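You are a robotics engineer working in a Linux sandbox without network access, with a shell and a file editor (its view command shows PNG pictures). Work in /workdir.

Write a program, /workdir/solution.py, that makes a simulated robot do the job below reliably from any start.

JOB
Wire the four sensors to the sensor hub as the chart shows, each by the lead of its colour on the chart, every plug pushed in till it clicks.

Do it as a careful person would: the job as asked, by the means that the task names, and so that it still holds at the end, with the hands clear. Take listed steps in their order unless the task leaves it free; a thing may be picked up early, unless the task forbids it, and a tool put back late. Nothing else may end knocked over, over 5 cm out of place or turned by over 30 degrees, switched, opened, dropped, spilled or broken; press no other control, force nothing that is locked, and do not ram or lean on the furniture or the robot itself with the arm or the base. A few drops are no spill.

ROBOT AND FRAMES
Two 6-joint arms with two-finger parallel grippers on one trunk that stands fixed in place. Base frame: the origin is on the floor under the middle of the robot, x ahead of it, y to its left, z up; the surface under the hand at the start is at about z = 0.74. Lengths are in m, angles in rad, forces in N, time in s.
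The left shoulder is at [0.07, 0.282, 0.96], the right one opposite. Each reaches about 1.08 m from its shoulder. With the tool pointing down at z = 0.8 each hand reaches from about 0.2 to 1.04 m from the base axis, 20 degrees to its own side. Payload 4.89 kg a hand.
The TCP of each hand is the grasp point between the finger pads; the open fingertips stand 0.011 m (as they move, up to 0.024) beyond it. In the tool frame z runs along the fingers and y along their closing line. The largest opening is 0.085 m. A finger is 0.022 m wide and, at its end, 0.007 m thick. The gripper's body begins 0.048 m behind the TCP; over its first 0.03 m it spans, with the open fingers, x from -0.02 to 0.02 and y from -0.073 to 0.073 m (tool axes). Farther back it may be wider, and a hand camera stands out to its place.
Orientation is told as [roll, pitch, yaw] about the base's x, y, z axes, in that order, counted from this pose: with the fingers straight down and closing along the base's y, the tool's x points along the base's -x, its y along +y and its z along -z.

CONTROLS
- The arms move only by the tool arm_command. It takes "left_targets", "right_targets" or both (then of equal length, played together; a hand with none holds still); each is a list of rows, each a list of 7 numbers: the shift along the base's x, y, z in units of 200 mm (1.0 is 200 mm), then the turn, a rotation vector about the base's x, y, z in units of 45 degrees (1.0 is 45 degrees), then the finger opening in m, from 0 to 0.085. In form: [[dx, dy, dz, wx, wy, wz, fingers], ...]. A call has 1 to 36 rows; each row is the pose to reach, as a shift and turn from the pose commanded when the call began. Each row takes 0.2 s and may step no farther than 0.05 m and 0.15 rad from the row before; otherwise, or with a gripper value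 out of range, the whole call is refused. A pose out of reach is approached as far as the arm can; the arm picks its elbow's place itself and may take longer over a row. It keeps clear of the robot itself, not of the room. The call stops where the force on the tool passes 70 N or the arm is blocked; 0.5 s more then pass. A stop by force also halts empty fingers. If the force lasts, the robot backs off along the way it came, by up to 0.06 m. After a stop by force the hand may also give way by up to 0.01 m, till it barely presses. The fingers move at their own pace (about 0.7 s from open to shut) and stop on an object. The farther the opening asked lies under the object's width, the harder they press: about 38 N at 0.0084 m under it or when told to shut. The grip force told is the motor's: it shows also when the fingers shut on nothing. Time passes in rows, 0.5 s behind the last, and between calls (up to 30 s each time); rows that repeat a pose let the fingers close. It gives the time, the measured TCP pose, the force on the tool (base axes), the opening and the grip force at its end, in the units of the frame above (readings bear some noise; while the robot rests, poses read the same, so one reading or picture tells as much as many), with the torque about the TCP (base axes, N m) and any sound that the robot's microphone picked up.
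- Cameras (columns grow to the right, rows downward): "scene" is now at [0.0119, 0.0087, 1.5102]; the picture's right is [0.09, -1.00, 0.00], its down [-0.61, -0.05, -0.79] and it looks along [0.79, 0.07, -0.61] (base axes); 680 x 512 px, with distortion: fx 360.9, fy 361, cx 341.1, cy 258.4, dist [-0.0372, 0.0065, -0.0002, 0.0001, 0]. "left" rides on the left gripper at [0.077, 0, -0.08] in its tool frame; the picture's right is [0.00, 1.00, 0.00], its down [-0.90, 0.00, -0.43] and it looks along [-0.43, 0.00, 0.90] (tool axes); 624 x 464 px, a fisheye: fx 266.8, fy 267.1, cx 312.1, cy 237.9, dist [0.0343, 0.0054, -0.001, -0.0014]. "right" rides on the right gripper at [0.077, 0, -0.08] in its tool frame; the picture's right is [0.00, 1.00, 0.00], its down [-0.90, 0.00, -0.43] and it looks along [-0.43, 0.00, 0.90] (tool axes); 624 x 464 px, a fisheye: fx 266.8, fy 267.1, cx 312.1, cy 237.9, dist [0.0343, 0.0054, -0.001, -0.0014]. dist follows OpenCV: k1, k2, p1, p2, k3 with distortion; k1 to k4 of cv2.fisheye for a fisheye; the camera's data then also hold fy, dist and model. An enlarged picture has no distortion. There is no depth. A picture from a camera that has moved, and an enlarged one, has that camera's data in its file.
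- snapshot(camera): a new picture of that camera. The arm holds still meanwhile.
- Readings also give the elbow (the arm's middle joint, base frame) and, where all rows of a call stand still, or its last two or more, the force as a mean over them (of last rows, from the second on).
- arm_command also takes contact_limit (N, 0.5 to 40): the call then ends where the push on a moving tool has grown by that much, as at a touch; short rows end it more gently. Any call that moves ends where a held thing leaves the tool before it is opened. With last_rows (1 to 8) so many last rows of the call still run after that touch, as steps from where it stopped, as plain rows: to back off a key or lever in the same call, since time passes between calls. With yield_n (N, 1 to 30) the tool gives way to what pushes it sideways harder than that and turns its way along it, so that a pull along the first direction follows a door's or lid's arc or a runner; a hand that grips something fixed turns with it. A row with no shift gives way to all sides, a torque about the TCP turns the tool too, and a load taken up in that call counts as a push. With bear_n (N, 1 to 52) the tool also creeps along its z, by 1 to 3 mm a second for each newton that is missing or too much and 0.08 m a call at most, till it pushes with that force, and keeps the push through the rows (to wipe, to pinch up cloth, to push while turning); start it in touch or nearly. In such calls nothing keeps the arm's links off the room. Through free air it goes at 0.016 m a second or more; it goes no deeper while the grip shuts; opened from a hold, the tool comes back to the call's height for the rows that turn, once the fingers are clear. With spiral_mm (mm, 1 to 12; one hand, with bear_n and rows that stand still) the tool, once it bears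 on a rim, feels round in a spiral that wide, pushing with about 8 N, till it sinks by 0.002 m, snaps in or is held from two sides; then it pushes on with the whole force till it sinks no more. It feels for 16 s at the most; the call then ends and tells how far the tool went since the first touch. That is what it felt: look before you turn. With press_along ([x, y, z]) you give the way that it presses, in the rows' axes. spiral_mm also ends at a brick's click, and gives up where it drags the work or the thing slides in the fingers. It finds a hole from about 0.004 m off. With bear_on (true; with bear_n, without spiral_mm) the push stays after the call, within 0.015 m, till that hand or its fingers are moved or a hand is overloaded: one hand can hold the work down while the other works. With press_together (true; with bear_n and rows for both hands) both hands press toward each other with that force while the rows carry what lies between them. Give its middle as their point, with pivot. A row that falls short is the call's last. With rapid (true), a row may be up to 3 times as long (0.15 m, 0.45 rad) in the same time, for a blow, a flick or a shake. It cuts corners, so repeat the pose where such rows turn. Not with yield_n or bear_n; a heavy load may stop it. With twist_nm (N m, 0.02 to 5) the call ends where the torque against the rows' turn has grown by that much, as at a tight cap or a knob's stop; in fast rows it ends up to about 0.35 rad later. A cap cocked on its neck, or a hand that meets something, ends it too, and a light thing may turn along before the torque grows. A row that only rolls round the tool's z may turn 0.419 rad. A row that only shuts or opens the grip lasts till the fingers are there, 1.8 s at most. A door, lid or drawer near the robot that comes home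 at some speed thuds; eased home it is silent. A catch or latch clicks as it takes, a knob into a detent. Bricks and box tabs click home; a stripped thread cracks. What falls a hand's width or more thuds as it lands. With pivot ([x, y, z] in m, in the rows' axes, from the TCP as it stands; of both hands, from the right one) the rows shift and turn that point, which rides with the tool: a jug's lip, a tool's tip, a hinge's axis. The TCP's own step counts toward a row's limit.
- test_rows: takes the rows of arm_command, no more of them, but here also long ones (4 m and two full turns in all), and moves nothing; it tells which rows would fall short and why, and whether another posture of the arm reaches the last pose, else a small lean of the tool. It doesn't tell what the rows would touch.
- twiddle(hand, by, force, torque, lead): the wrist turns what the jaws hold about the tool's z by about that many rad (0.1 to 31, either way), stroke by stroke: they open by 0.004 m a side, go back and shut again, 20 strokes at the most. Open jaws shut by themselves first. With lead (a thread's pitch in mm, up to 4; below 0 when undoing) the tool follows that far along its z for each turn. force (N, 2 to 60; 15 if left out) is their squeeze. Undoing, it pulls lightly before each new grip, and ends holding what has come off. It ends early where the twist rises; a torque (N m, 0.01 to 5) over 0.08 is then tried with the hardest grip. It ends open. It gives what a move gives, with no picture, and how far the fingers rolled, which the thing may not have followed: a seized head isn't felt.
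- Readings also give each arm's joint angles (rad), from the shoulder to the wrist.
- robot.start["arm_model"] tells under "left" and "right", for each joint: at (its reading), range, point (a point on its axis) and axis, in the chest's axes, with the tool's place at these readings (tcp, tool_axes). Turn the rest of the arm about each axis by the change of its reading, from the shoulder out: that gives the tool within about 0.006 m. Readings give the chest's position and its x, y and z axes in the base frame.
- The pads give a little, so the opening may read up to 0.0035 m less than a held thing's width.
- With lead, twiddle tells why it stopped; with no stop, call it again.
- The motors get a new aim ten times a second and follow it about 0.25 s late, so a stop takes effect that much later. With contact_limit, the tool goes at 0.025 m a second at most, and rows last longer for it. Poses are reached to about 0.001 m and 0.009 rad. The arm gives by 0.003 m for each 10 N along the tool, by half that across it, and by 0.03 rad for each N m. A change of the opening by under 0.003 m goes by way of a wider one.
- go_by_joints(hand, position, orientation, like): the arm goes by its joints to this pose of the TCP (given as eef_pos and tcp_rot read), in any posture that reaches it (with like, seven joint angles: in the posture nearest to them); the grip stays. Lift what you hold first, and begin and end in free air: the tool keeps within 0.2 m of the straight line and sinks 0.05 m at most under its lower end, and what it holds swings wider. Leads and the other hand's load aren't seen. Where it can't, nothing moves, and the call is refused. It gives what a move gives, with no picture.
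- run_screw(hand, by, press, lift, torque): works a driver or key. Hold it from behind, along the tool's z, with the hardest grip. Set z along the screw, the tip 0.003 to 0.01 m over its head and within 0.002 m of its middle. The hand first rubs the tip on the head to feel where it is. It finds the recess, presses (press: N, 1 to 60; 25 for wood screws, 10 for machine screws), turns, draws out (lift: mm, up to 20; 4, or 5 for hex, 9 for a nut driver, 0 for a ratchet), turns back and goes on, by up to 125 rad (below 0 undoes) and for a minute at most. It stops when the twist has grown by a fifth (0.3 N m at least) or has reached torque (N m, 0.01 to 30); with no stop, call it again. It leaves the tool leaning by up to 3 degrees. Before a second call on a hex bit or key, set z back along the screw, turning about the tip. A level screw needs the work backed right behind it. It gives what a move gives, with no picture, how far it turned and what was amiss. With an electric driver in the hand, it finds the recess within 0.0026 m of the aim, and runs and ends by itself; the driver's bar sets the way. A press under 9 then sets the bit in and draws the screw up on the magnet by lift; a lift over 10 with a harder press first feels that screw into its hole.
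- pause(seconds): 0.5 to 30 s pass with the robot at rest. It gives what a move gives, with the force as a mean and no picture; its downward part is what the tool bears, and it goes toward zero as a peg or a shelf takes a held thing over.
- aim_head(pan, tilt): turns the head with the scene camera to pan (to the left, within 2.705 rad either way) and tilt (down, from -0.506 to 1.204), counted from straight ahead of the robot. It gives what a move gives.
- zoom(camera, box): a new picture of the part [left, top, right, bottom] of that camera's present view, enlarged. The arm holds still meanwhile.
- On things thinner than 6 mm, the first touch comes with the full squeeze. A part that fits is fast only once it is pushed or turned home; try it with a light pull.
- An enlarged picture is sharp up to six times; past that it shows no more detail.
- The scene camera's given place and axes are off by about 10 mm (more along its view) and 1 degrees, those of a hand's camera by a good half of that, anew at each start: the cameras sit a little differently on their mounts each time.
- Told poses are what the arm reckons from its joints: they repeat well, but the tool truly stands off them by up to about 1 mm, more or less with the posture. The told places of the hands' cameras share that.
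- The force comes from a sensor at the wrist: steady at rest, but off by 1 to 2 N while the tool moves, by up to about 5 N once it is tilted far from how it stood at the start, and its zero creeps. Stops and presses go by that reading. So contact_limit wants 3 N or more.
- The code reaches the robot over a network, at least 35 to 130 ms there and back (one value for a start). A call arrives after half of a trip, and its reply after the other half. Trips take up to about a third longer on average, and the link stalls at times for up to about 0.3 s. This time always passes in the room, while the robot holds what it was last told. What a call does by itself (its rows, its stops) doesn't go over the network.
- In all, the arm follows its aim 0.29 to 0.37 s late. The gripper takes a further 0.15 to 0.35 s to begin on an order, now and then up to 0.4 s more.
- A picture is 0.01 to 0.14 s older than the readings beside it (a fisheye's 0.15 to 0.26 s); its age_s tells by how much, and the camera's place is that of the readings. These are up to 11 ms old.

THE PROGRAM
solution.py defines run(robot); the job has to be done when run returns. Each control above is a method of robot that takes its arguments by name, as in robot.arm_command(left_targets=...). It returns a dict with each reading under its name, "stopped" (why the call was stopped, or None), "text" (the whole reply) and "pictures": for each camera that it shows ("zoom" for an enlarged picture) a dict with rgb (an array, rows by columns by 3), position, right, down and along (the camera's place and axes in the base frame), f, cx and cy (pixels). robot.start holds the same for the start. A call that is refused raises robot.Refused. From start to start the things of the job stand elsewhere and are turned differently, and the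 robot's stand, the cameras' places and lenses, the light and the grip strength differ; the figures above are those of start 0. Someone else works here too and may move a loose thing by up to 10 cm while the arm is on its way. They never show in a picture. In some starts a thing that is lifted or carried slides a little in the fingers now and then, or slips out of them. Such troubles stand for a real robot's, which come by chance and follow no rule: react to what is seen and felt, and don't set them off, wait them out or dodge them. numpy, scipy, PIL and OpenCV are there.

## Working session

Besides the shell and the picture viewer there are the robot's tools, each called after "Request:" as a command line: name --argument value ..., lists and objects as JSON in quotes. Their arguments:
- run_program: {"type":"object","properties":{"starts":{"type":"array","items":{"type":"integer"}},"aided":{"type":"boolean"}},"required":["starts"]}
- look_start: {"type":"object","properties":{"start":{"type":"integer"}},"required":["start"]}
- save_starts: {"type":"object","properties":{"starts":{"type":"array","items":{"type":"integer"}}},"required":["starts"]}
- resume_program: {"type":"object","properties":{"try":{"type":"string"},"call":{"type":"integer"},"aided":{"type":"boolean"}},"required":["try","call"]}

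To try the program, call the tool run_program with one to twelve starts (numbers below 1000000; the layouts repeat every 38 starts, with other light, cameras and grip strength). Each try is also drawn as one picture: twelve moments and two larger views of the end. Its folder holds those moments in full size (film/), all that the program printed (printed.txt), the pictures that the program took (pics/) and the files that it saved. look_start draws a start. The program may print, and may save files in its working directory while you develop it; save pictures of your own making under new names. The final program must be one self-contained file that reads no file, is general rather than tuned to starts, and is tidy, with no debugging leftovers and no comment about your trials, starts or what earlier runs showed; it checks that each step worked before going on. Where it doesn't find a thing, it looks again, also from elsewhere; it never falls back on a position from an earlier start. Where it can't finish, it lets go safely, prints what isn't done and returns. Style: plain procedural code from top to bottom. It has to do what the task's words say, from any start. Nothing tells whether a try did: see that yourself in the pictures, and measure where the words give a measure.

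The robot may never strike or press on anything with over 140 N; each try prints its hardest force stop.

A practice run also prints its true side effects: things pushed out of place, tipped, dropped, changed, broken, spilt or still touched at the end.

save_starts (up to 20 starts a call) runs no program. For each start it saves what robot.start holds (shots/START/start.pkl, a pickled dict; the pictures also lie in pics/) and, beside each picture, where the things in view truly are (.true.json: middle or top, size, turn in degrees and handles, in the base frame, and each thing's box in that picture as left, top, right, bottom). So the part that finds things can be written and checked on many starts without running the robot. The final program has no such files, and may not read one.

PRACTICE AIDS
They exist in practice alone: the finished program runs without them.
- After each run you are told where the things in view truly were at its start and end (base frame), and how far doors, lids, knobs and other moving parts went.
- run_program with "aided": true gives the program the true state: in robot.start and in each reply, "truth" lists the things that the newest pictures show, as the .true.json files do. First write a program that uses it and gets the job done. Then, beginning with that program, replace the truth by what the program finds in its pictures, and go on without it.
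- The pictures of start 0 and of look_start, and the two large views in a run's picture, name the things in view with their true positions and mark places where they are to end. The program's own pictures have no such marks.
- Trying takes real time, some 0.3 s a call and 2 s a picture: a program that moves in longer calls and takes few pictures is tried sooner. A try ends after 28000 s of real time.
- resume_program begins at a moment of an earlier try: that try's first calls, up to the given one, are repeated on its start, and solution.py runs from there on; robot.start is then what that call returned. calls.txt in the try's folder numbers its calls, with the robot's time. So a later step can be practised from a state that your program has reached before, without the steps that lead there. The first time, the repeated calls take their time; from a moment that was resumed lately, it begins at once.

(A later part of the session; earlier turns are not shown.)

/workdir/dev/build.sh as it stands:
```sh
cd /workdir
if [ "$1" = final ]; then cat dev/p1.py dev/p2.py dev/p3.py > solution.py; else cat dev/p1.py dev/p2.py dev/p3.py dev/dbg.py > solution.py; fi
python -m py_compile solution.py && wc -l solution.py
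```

View /workdir/runs/024_start49/seq.jpg

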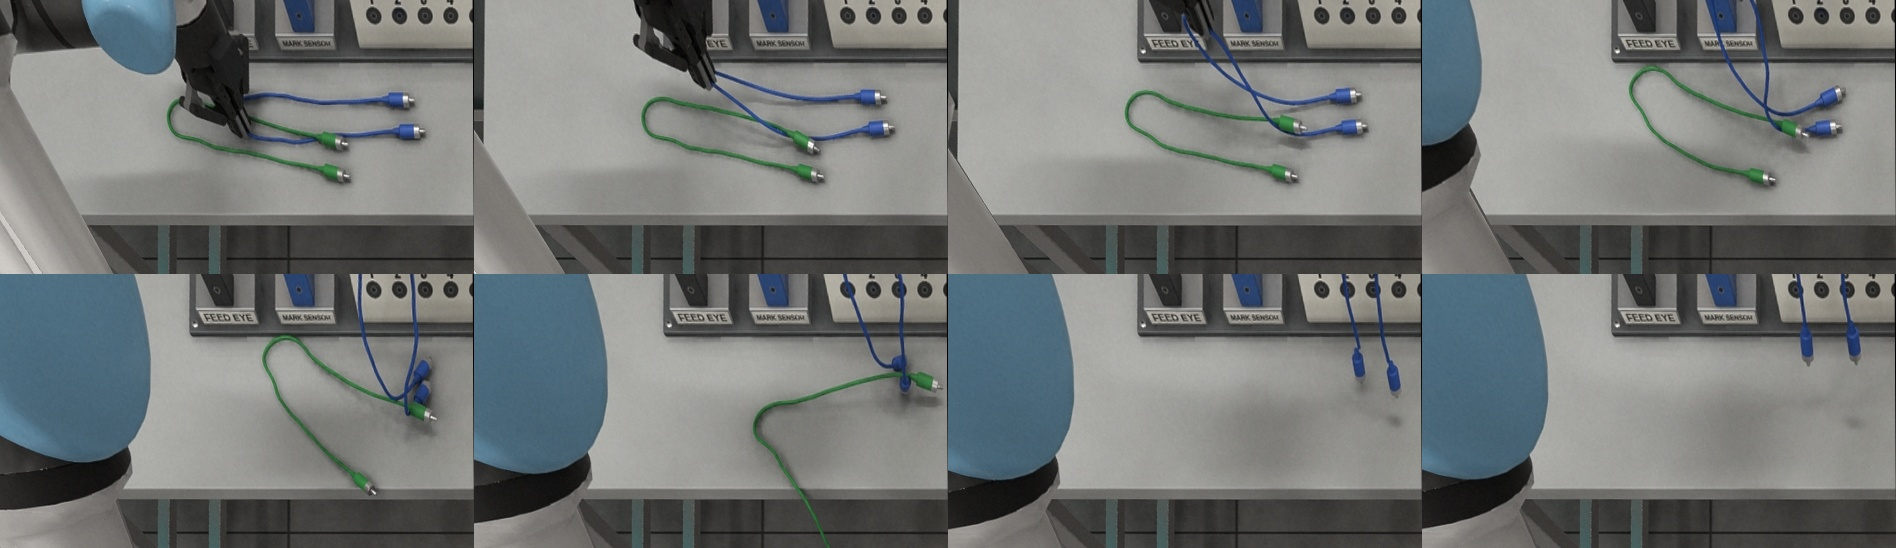

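```bash
cd /workdir && sh dev/build.sh && wc -l dev/p1.py dev/p2.py dev/p3.py dev/dbg.py && cat dev/p1.py
```

```text
1417 solution.py
  454 dev/p1.py
  186 dev/p2.py
  662 dev/p3.py
  115 dev/dbg.py
 1417 total
"""Wire the four sensors to the sensor hub as the chart shows.

The head camera finds the rail, reads the chart and surveys the leads.  Each hand camera is calibrated on the hub's
ports and then guides its hand: it measures the plug on the table, the plug in the fingers and the socket.
Lengths are in m and angles in rad.
"""
import itertools
import re

import cv2
import numpy as np
from scipy.optimize import least_squares
from scipy.spatial.transform import Rotation

# ---------------------------------------------------------------------------------------------------- the things

TABLE_Z = 0.74
UP = np.array([0.0, 0.0, 1.0])
HUES = {"red": (2, 11), "yellow": (50, 14), "green": (132, 25), "blue": (222, 14), "orange": (24, 9)}
COLOURS = ("red", "yellow", "green", "blue")

# Rail frame: the origin lies between hub ports 3 and 4, x runs into the sockets, y to the left and z up.
SOCKET_HEIGHT = 0.054
PORTS = {"hub %d" % (k + 1): 0.09 - 0.036 * k for k in range(6)}
SENSORS = {"feed eye": 0.31, "mark sensor": 0.195, "heat probe": -0.195, "chain encoder": -0.31}
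SOCKETS = {**PORTS, **SENSORS}
PORT_RADIUS, HOLE_RADIUS = 0.0103, 0.00315
FIXTURES = [  # boxes in the rail frame: lower and upper corner
    ((-0.012, -0.375, -0.06), (0.11, 0.375, -0.046)),  # base plate
    ((0.0, -0.123, -0.06), (0.10, 0.123, 0.05)),  # hub
    ((-0.001, 0.15, -0.06), (0.08, 0.355, -0.022)),  # left sensor blocks
    ((-0.001, -0.355, -0.06), (0.08, -0.15, -0.022)),  # right sensor blocks
    ((0.0, 0.296, -0.06), (0.05, 0.324, 0.036)),  # feed eye
    ((0.0, 0.179, -0.06), (0.08, 0.211, 0.044)),  # mark sensor
    ((0.0, -0.213, -0.06), (0.04, -0.177, 0.034)),  # heat probe
    ((0.014, -0.2, -0.06), (0.024, -0.19, 0.088)),  # its rod
    ((0.0, -0.337, -0.06), (0.08, -0.283, 0.034)),  # chain encoder
    ((0.08, -0.35, -0.06), (0.4, 0.35, 0.4)),  # the room that the chart may take
]
TABLE_FRONT, RAIL_END, TABLE_END = -0.238, 0.375, 0.65
FRONT_LANE, INNER_LANE, SIDE_LANE, OUTER_LANE = 0.4, 0.44, 0.49, 0.52  # where leads wait, before and beside the rail's end

# Plug: places along its axis, from the middle of the coloured barrel toward the pin.
BARREL_RADIUS, BARREL_END, COLLAR_END, PIN_END, RELIEF_END = 0.0078, 0.011, 0.019, 0.0283, -0.021
CABLE_RADIUS, LYING_Z = 0.0021, 0.008
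HALF_LEAD = 0.277  # from the bend in a lead's middle to the tip of a pin

# ---------------------------------------------------------------------------------------------------- the robot

SIDE = {"left": 1.0, "right": -1.0}
TOOL_DOWN = np.diag([-1.0, 1.0, -1.0])
CAMERA_PLACE = np.array([0.077, 0.0, -0.08])
CAMERA_AXES = np.array([[0.0, 1.0, 0.0], [-0.9025, 0.0, -0.4307], [-0.4307, 0.0, 0.9025]])  # right, down, along
FINGERTIP = 0.024  # how far the nearly shut fingers reach beyond the TCP
WIDE_OPEN, READY_OPEN, RELEASE_OPEN, SHUT = 0.085, 0.04, 0.0225, 0.0
LEAN = 0.2  # how far the tool leans back from the sockets while it holds a level plug
HOVER = 0.11  # how far back along the fingers the hand stands to look at a plug
AWKWARD = 1.6  # a plug whose best grasp costs more than this is moved first
MOST_STEPS, MOST_CARRIES = 32, 5


# ---------------------------------------------------------------------------------------------------- geometry

def unit(v):
    return v / np.linalg.norm(v, axis=-1, keepdims=True)


def dot(a, b):
    return np.sum(a * b, axis=-1, keepdims=True)


def wrap(angle):
    return (angle + np.pi) % (2 * np.pi) - np.pi


def direction(heading, rise=0.0):
    heading, rise = np.broadcast_arrays(heading, rise)
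    return np.stack([np.cos(heading) * np.cos(rise), np.sin(heading) * np.cos(rise), np.sin(rise)], -1)


def heading_of(v):
    return np.arctan2(v[1], v[0])


def tool_axes(heading, lean=0.0, roll=0.0):
    """The tool's axes when it faces `heading`, leans back toward its camera and then rolls about the heading."""
    return Rotation.from_euler("yxz", np.stack(np.broadcast_arrays(-lean, roll, heading), -1)).as_matrix() @ TOOL_DOWN


def rail_axes(rail):
    return Rotation.from_euler("z", rail[3]).as_matrix()


def from_rail(rail, points):
    return rail[:3] + np.asarray(points, float) @ rail_axes(rail).T


def to_rail(rail, points):
    return (np.asarray(points, float) - rail[:3]) @ rail_axes(rail)


def socket_place(rail, socket):
    return from_rail(rail, [0.0, SOCKETS[socket], 0.0])


def table_height(rail):
    return rail[2] - SOCKET_HEIGHT


def open_table(rail, points):
    """Which points lie in front of the rail or beside it, where loose leads may be."""
    x, y, _ = np.moveaxis(to_rail(rail, points), -1, 0)
    return ((x < -0.005) | (np.abs(y) > RAIL_END + 0.012)) & (np.abs(y) < TABLE_END + 0.02)


# ---------------------------------------------------------------------------------------------------- moving

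def take_note(job, reply):
    """Keep the newest readings, and the sounds of plugs that latch or come out."""
    job["now"] = reply
    job["sounds"] += re.findall("snap|pop", str(reply.get("heard", "")))
    return reply


def hand_pose(job, hand):
    turn = Rotation.from_euler("xyz", job["now"][hand + "_tcp_rot"]).as_matrix()
    return np.array(job["now"][hand + "_eef_pos"], float), turn @ TOOL_DOWN


def arm_heading(hand, point):
    """The heading of the arm's plane when its wrist stands over `point`."""
    out = point[:2] - [0.06, 0.42 * SIDE[hand]]
    return heading_of(out) + SIDE[hand] * np.arcsin(0.133 / max(np.linalg.norm(out), 0.2))


def tool_angles(hand, position, axes):
    """Roll, pitch and yaw of the tool, the yaw counted so that it never passes the wrist's end stop."""
    roll, pitch, yaw = Rotation.from_matrix(axes @ TOOL_DOWN).as_euler("xyz")
    heading = arm_heading(hand, position - 0.242 * axes[:, 2])
    return np.array([roll, pitch, heading + wrap(yaw - heading)])


def in_reach(hand, position, axes):
    wrist = position - 0.242 * axes[:, 2]
    heading = arm_heading(hand, wrist)
    last_link = unit(np.cross(axes[:, 2], direction(heading + np.pi / 2)))
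    shoulder = np.array([0.06, 0.42 * SIDE[hand], 0.96]) - 0.133 * SIDE[hand] * direction(heading + np.pi / 2)
    stretch = np.linalg.norm(wrist - 0.1 * last_link - shoulder)
    return 0.25 < stretch < 0.8 and abs(tool_angles(hand, position, axes)[2] - heading) < 2.95


def path_poses(hand, start, path, step):
    """The poses of single rows along straight lines through the poses of `path`."""
    poses = []
    for (p0, r0), (p1, r1) in zip([start] + path, path):
        a0, a1 = tool_angles(hand, p0, r0), tool_angles(hand, p1, r1)
        count = int(max(np.linalg.norm(p1 - p0) / step, np.linalg.norm(a1 - a0) / 0.125)) + 1
        for share in np.arange(1, count + 1) / count:
            poses.append((p0 + share * (p1 - p0), Rotation.from_euler("xyz", a0 + share * (a1 - a0)).as_matrix() @ TOOL_DOWN))
    return poses


def rows_for(start, poses, opening):
    return [[*map(float, (p - start[0]) / 0.2), *map(float, Rotation.from_matrix(r @ start[1].T).as_rotvec() / (np.pi / 4)),
             float(opening)] for p, r in poses]


def without_swing(hand, start, poses):
    """The poses averaged twice over one second, the period of a hanging lead, so that they do not set it swinging."""
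    values = np.array([np.r_[p, tool_angles(hand, p, r)] for p, r in [start] * 8 + poses + poses[-1:] * 8])
    values = np.array([np.convolve(column, np.convolve(np.ones(5), np.ones(5)) / 25, "valid") for column in values.T]).T
    return [(v[:3], Rotation.from_euler("xyz", v[3:]).as_matrix() @ TOOL_DOWN) for v in values]


def move(job, hand, path, opening, step=0.045, rest=0, smooth=False, **options):
    """Take a hand through the poses of `path` and rest there for some rows.  Tells whether it got there."""
    start = hand_pose(job, hand)
    poses = path_poses(hand, start, list(path), step)
    poses += poses[-1:] * rest
    for first in range(0, len(poses), 27):
        part = without_swing(hand, start, poses[first:first + 27]) if smooth else poses[first:first + 27]
        reply = take_note(job, job["robot"].arm_command(**{hand + "_targets": rows_for(start, part, opening)}, **options))
        start = part[-1]
        if reply["stopped"] or np.linalg.norm(hand_pose(job, hand)[0] - start[0]) > 0.02:
            return False
    return True


def park(job, hand):
    """Take an empty hand up and out to its own side, clear of the table and of the head camera's view."""
    position, axes = hand_pose(job, hand)
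    home = np.array([0.4, 0.54 * SIDE[hand], 1.03])
    if np.linalg.norm(position - home) > 0.02:
        raised = np.array([position[0] - 0.02, position[1], max(position[2], 0.9)])
        move(job, hand, [(raised, axes), (home, tool_axes(0.0))], READY_OPEN)


# ---------------------------------------------------------------------------------------------------- pictures

def project(picture, points):
    """Pixel coordinates of points of the base frame."""
    offset = np.asarray(points, float) - picture["position"]
    x, y, z = offset @ picture["right"], offset @ picture["down"], offset @ picture["along"]
    if picture.get("model") == "fisheye":
        radius = np.hypot(x, y) + 1e-12
        angle = np.arctan2(radius, z)
        scale = angle * (1 + sum(k * angle ** (2 * n + 2) for n, k in enumerate(picture["dist"]))) / radius
    else:
        scale = 1 / np.maximum(z, 1e-3)
        if "dist" in picture:
            square = (x * x + y * y) * scale ** 2
            scale = scale * (1 + picture["dist"][0] * square + picture["dist"][1] * square ** 2)
    return np.stack([picture["cx"] + picture["f"] * x * scale, picture["cy"] + picture.get("fy", picture["f"]) * y * scale], -1)


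def on_plane(picture, pixel, point, normal):
    """Where the ray through a pixel of an enlarged picture meets a plane."""
    pixel = np.asarray(pixel, float)
    ray = (picture["along"] + picture["right"] * (pixel[..., :1] - picture["cx"]) / picture["f"]
           + picture["down"] * (pixel[..., 1:] - picture["cy"]) / picture["f"])
    return picture["position"] + ray * ((point - picture["position"]) @ normal) / dot(ray, normal)


def sample(picture, image, points, outside=0.0):
    """The values of `image`, which is laid out like `picture`, at points of the base frame."""
    pixels = project(picture, points).astype(np.float32)
    flat = pixels.reshape(-1, 2)
    padded = np.resize(flat, (-(-len(flat) // 512), 512, 2))
    values = cv2.remap(image, padded, None, cv2.INTER_LINEAR, borderValue=(outside,) * 4)
    return values.reshape(-1, *image.shape[2:])[:len(flat)].reshape(pixels.shape[:-1] + image.shape[2:])


def grid(origin, across, down, columns, rows):
    return origin + np.asarray(columns)[None, :, None] * across + np.asarray(rows)[:, None, None] * down


def corrected(picture, fix):
    """The picture with its camera shifted and turned on its mount by `fix`."""
    axes = np.array([picture["right"], picture["down"], picture["along"]]).T
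    right, down, along = (axes @ Rotation.from_rotvec(fix[3:]).as_matrix()).T
    return dict(picture, position=picture["position"] + axes @ fix[:3], right=right, down=down, along=along)


def add_colours(picture):
    """Add white-balanced planes: `grey`, and for each hue its strength (`tint`) and where it clearly is (`mask`)."""
    image = cv2.GaussianBlur(picture["rgb"].astype(np.float32), (0, 0), 0.7)
    pixels = image[::3, ::3].reshape(-1, 3)
    neutral = pixels[(np.ptp(pixels, axis=1) < 0.3 * pixels.max(1)) & (pixels.max(1) > 30) & (pixels.max(1) < 245)]
    if len(neutral) > 100:
        image /= np.median(neutral / neutral.mean(1, keepdims=True), 0)
    hue, saturation, value = cv2.split(cv2.cvtColor(image, cv2.COLOR_RGB2HSV))
    strength = np.maximum(value * (saturation - 0.1) - 1.5, 0)
    picture["grey"] = image.mean(2)
    picture["tint"], picture["mask"] = {}, {}
    for name, (middle, width) in HUES.items():
        off = np.abs((hue - middle + 180) % 360 - 180)
        picture["tint"][name] = strength * (off < width * 1.2)
        picture["mask"][name] = ((off < width) & (saturation > 0.36) & (strength > 4)).astype(np.float32)
    return picture


def camera_now(job, camera):
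    """The data of a camera where it now stands, without a picture."""
    if camera == "scene":
        return job["head"]
    position, axes = hand_pose(job, camera)
    right, down, along = CAMERA_AXES @ axes.T
    return dict(job["robot"].start["pictures"][camera], position=position + axes @ CAMERA_PLACE, right=right, down=down, along=along)


def look(job, camera, points, least=50):
    """An enlarged picture that shows the given points."""
    view = camera_now(job, camera)
    pixels = project(corrected(view, job["fix"][camera]), np.reshape(points, (-1, 3)))
    size = np.array(view["rgb"].shape[1::-1])
    half = np.clip(np.ptp(pixels, axis=0) / 2, least, size / 2 - 1)
    middle = np.clip((pixels.min(0) + pixels.max(0)) / 2, half, size - 1 - half)
    box = [int(v) for v in (*(middle - half), *(middle + half))]
    told = job["robot"].zoom(camera=camera, box=box)["pictures"]["zoom"]
    picture = add_colours(corrected(told, job["fix"][camera]))
    picture["told"] = {key: value for key, value in told.items() if key != "rgb"}
    return picture


def look_around(job, camera, point, radius):
    view = camera_now(job, camera)
    sight = unit(point - view["position"])
    across = unit(np.cross(view["down"], sight))
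    down = np.cross(sight, across)
    return look(job, camera, point + radius * np.array([across, -across, down, -down]))


def camera_pose(target, heading, lean, elevation, distance):
    """The tool pose whose camera sees `target` from that far, down the given elevation, along the heading."""
    axes = tool_axes(heading, lean)
    return target - distance * direction(heading, -elevation) - axes @ CAMERA_PLACE, axes


def peak(scores):
    """Column and row of the highest score, to a fraction of a cell."""
    row, column = np.unravel_index(np.argmax(scores), scores.shape)
    place = []
    for line, k in ((scores[row], column), (scores[:, column], row)):
        bend = line[k - 1] - 2 * line[k] + line[k + 1] if 0 < k < len(line) - 1 else 0
        place.append(k + (0.5 * (line[k - 1] - line[k + 1]) / bend if bend < 0 else 0))
    return np.array(place)


# ---------------------------------------------------------------------------------------------------- the rail

def guess_rails(picture):
    """Rough poses of the rail, best first, from pairs of an orange and a blue block that stand the right way apart."""
    xs, ys = np.arange(0.6, 1.15, 0.004), np.arange(-0.7, 0.7, 0.004)
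    points = grid(np.array([0, 0, TABLE_Z + 0.07]), np.array([1.0, 0, 0]), np.array([0, 1.0, 0]), xs, ys)
    blocks = {}
    for colour in ("orange", "blue"):
        density = cv2.GaussianBlur(sample(picture, picture["mask"][colour], points), (0, 0), (3.0))
        tops = (density == cv2.dilate(density, np.ones((15, 15), np.uint8))) & (density > 0.3)
        blocks[colour] = list(zip(points[tops], density[tops]))
    guesses = []
    for right, right_density in blocks["orange"]:
        for left, left_density in blocks["blue"]:
            span = SENSORS["mark sensor"] - SENSORS["chain encoder"]
            misfit, yaw = abs(np.linalg.norm(left - right) - span), wrap(heading_of(left - right) - np.pi / 2)
            if misfit < 0.06 and abs(yaw) < 0.7:
                middle = right - (left - right) * SENSORS["chain encoder"] / span - 0.02 * direction(yaw)
                guesses.append((10 * misfit - right_density - left_density, [*middle[:2], TABLE_Z + SOCKET_HEIGHT, yaw]))
    return [np.array(rail) for _, rail in sorted(guesses)]


def face_points(rail, middle, half_width, half_height, cell):
    """A grid on the plane of the sockets around `middle`, as seen from the front."""
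    columns, rows = round(half_width / cell), round(half_height / cell)
    return grid(middle, -rail_axes(rail)[:, 1], -UP, np.arange(-columns, columns + 1) * cell, np.arange(-rows, rows + 1) * cell)


def find_circle(picture, rail, middle, radius, reach):
    """The pixel at the middle of a dark disc with a light rim that lies near `middle` on the face, or None."""
    width = 0.0002 + 0.035 * radius
    cell = width * 0.6
    size = round((radius + 4 * width) / cell)
    points = face_points(rail, middle, reach + size * cell, reach + size * cell, cell)
    patch = np.log(sample(picture, picture["grey"], points, np.nan) + 15)
    if np.isnan(patch).mean() > 0.5:
        return None
    patch = np.nan_to_num(patch, nan=float(np.nanmin(patch)))
    x, y = np.meshgrid(*[np.arange(-size, size + 1) * cell] * 2)
    rim, core = (np.exp(-0.5 * ((np.hypot(x, y) - radius - side * 1.3 * width) / width) ** 2) for side in (1, -1))
    sector = np.floor((np.arctan2(y, x) + np.pi / 8) / (np.pi / 4)) % 8
    answers = []
    for k in range(8):
        kernel = rim * (sector == k) / rim[sector == k].sum() - core * (sector == k) / core[sector == k].sum()
        answers.append(cv2.filter2D(patch, -1, kernel.astype(np.float32))[size:-size, size:-size])
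    answers = np.sort(answers, axis=0)
    all_round = answers[:4].mean(0)
    if all_round.max() < 0.05:
        return None
    column, row = peak(answers.mean(0) - 0.5 * (all_round < 0.5 * all_round.max())) + size
    return project(picture, points[0, 0] + column * (points[0, 1] - points[0, 0]) + row * (points[1, 0] - points[0, 0]))


def find_ports(picture, rail, doubt):
    """The pixels of the hub's six ports, by name, when the rail stands within `doubt` of the given pose."""
    x, y = np.meshgrid(np.arange(-112, 113), np.arange(-12, 18))
    pattern = np.min([np.hypot(x + 1000 * place, y) for place in PORTS.values()], axis=0) > 1000 * PORT_RADIUS
    pattern = cv2.GaussianBlur(pattern.astype(np.float32), (0, 0), 1.0)
    best = (0.5, None)
    for depth in np.arange(-doubt, doubt + 1e-6, 0.005):
        for turn in (-0.04, -0.02, 0.0, 0.02, 0.04):
            trial = np.r_[from_rail(rail, [depth, 0, 0]), rail[3] + turn]
            points = face_points(trial, trial[:3], 0.115 + doubt, 0.025 + 1.5 * doubt, 0.001)
            scores = cv2.matchTemplate(sample(picture, picture["grey"], points), pattern, cv2.TM_CCOEFF_NORMED)
            if scores.max() > best[0]:
                row, column = np.unravel_index(np.argmax(scores), scores.shape)
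                best = (scores.max(), np.r_[points[row + 12, column + 112], trial[3]])
    if best[1] is None:
        return {}
    found = {port: find_circle(picture, best[1], socket_place(best[1], port), PORT_RADIUS, 0.005) for port in PORTS}
    return {port: pixel for port, pixel in found.items() if pixel is not None}


def fit_rail(sightings, rail, rail_doubt, mount_doubt):
    """The rail's pose and the camera's error on its mount that explain sightings (camera data, socket, pixel)."""
    def misses(x):
        result = []
        for told, socket, pixel in sightings:
            place = socket_place(x[:4], socket)
            result.extend((project(corrected(told, x[4:]), place) - pixel) * np.linalg.norm(place - told["position"]) / told["f"])
        return np.array(result)

    def residuals(x):
        scaled = misses(x) / 0.0003
        return np.r_[scaled / (1 + scaled ** 2 / 4) ** 0.25, (x[:4] - rail) / rail_doubt, x[4:] / np.repeat(mount_doubt, 3)]

    x = least_squares(residuals, np.r_[rail, np.zeros(6)], x_scale=0.01).x
    return x[:4], x[4:], np.percentile(np.abs(misses(x)), 90)


def hub_points(rail, margin):
    return from_rail(rail, [[0, y * (0.11 + margin), z * (0.03 + margin)] for y in (-1, 1) for z in (-1, 1)])


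def find_rail_and_chart(job):
    """Find the rail and read the chart with the head camera, turning the head if need be.  Gives the wiring or None."""
    for pan, tilt in ((0.0, 0.72), (0.3, 0.65), (-0.3, 0.65), (0.0, 0.55), (0.0, 0.85)):
        take_note(job, job["robot"].aim_head(pan=pan, tilt=tilt))
        take_note(job, job["robot"].pause(seconds=0.5))
        job["head"] = job["robot"].snapshot(camera="scene")["pictures"]["scene"]
        for guess in guess_rails(add_colours(dict(job["head"])))[:3]:
            hub = look(job, "scene", hub_points(guess, 0.05))
            job["head sightings"] = [(hub["told"], port, pixel) for port, pixel in find_ports(hub, guess, 0.035).items()]
            if len(job["head sightings"]) < len(PORTS):
                continue
            rail, fix, miss = fit_rail(job["head sightings"], guess, [0.1, 0.1, 1e-4, 0.02], [0.006, 0.01])
            chart = look(job, "scene", from_rail(rail, [[0.1, y, z] for y in (-0.38, 0.38) for z in (0.0, 0.32)]))
            wiring = read_chart(chart, corrected(hub, fix), rail) if miss < 0.002 else None
            if wiring:
                job["rail"]["scene"] = rail
                return wiring
    return None


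def calibrate_hand(job, hand):
    """Look at the sockets from several sides, to learn where the rail stands and how the hand's camera sits."""
    side = SIDE[hand]
    outer = "feed eye" if hand == "left" else "chain encoder"
    rail = prior = job["rail"]["scene"].copy()
    sightings, doubt = [], 0.04
    views = [(None, -0.1, 0.6, 0.29), (None, -0.65, 0.4, 0.22), (outer, 0.0, 0.6, 0.2), (None, 0.5, 0.65, 0.24),
             (None, -0.2, 0.95, 0.22), (None, -0.35, 0.55, 0.32), (None, 0.2, 0.5, 0.26), (outer, -0.3, 0.7, 0.18)]
    good = 0
    for socket, turn, elevation, distance in views:
        target = socket_place(rail, socket) if socket else rail[:3]
        pose = camera_pose(target, rail[3] + side * turn, np.pi / 2 - 0.42 - elevation, elevation, distance)
        if not in_reach(hand, *pose) or (doubt > 0.02 and distance < 0.25):
            continue
        move(job, hand, [pose], WIDE_OPEN, rest=2)
        if socket:
            picture = look_around(job, hand, target, 0.03)
            found = {socket: find_circle(picture, rail, target, HOLE_RADIUS, 0.01)}
        else:
            picture = look(job, hand, hub_points(rail, doubt * 0.7))
            found = find_ports(picture, rail, doubt)
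        found = [(picture["told"], name, pixel) for name, pixel in found.items() if pixel is not None]
        if len(found) >= (1 if socket else 5):
            fitted, fix, miss = fit_rail(sightings + found, prior, [0.05, 0.05, 0.001, 0.05], [0.004, 0.008])
            if miss < 0.0012:
                sightings, rail, job["fix"][hand], doubt, good = sightings + found, fitted, fix, 0.015, good + 1
        if good == 5:
            break
    job["rail"][hand] = rail
    park(job, hand)
    return good >= 3
```

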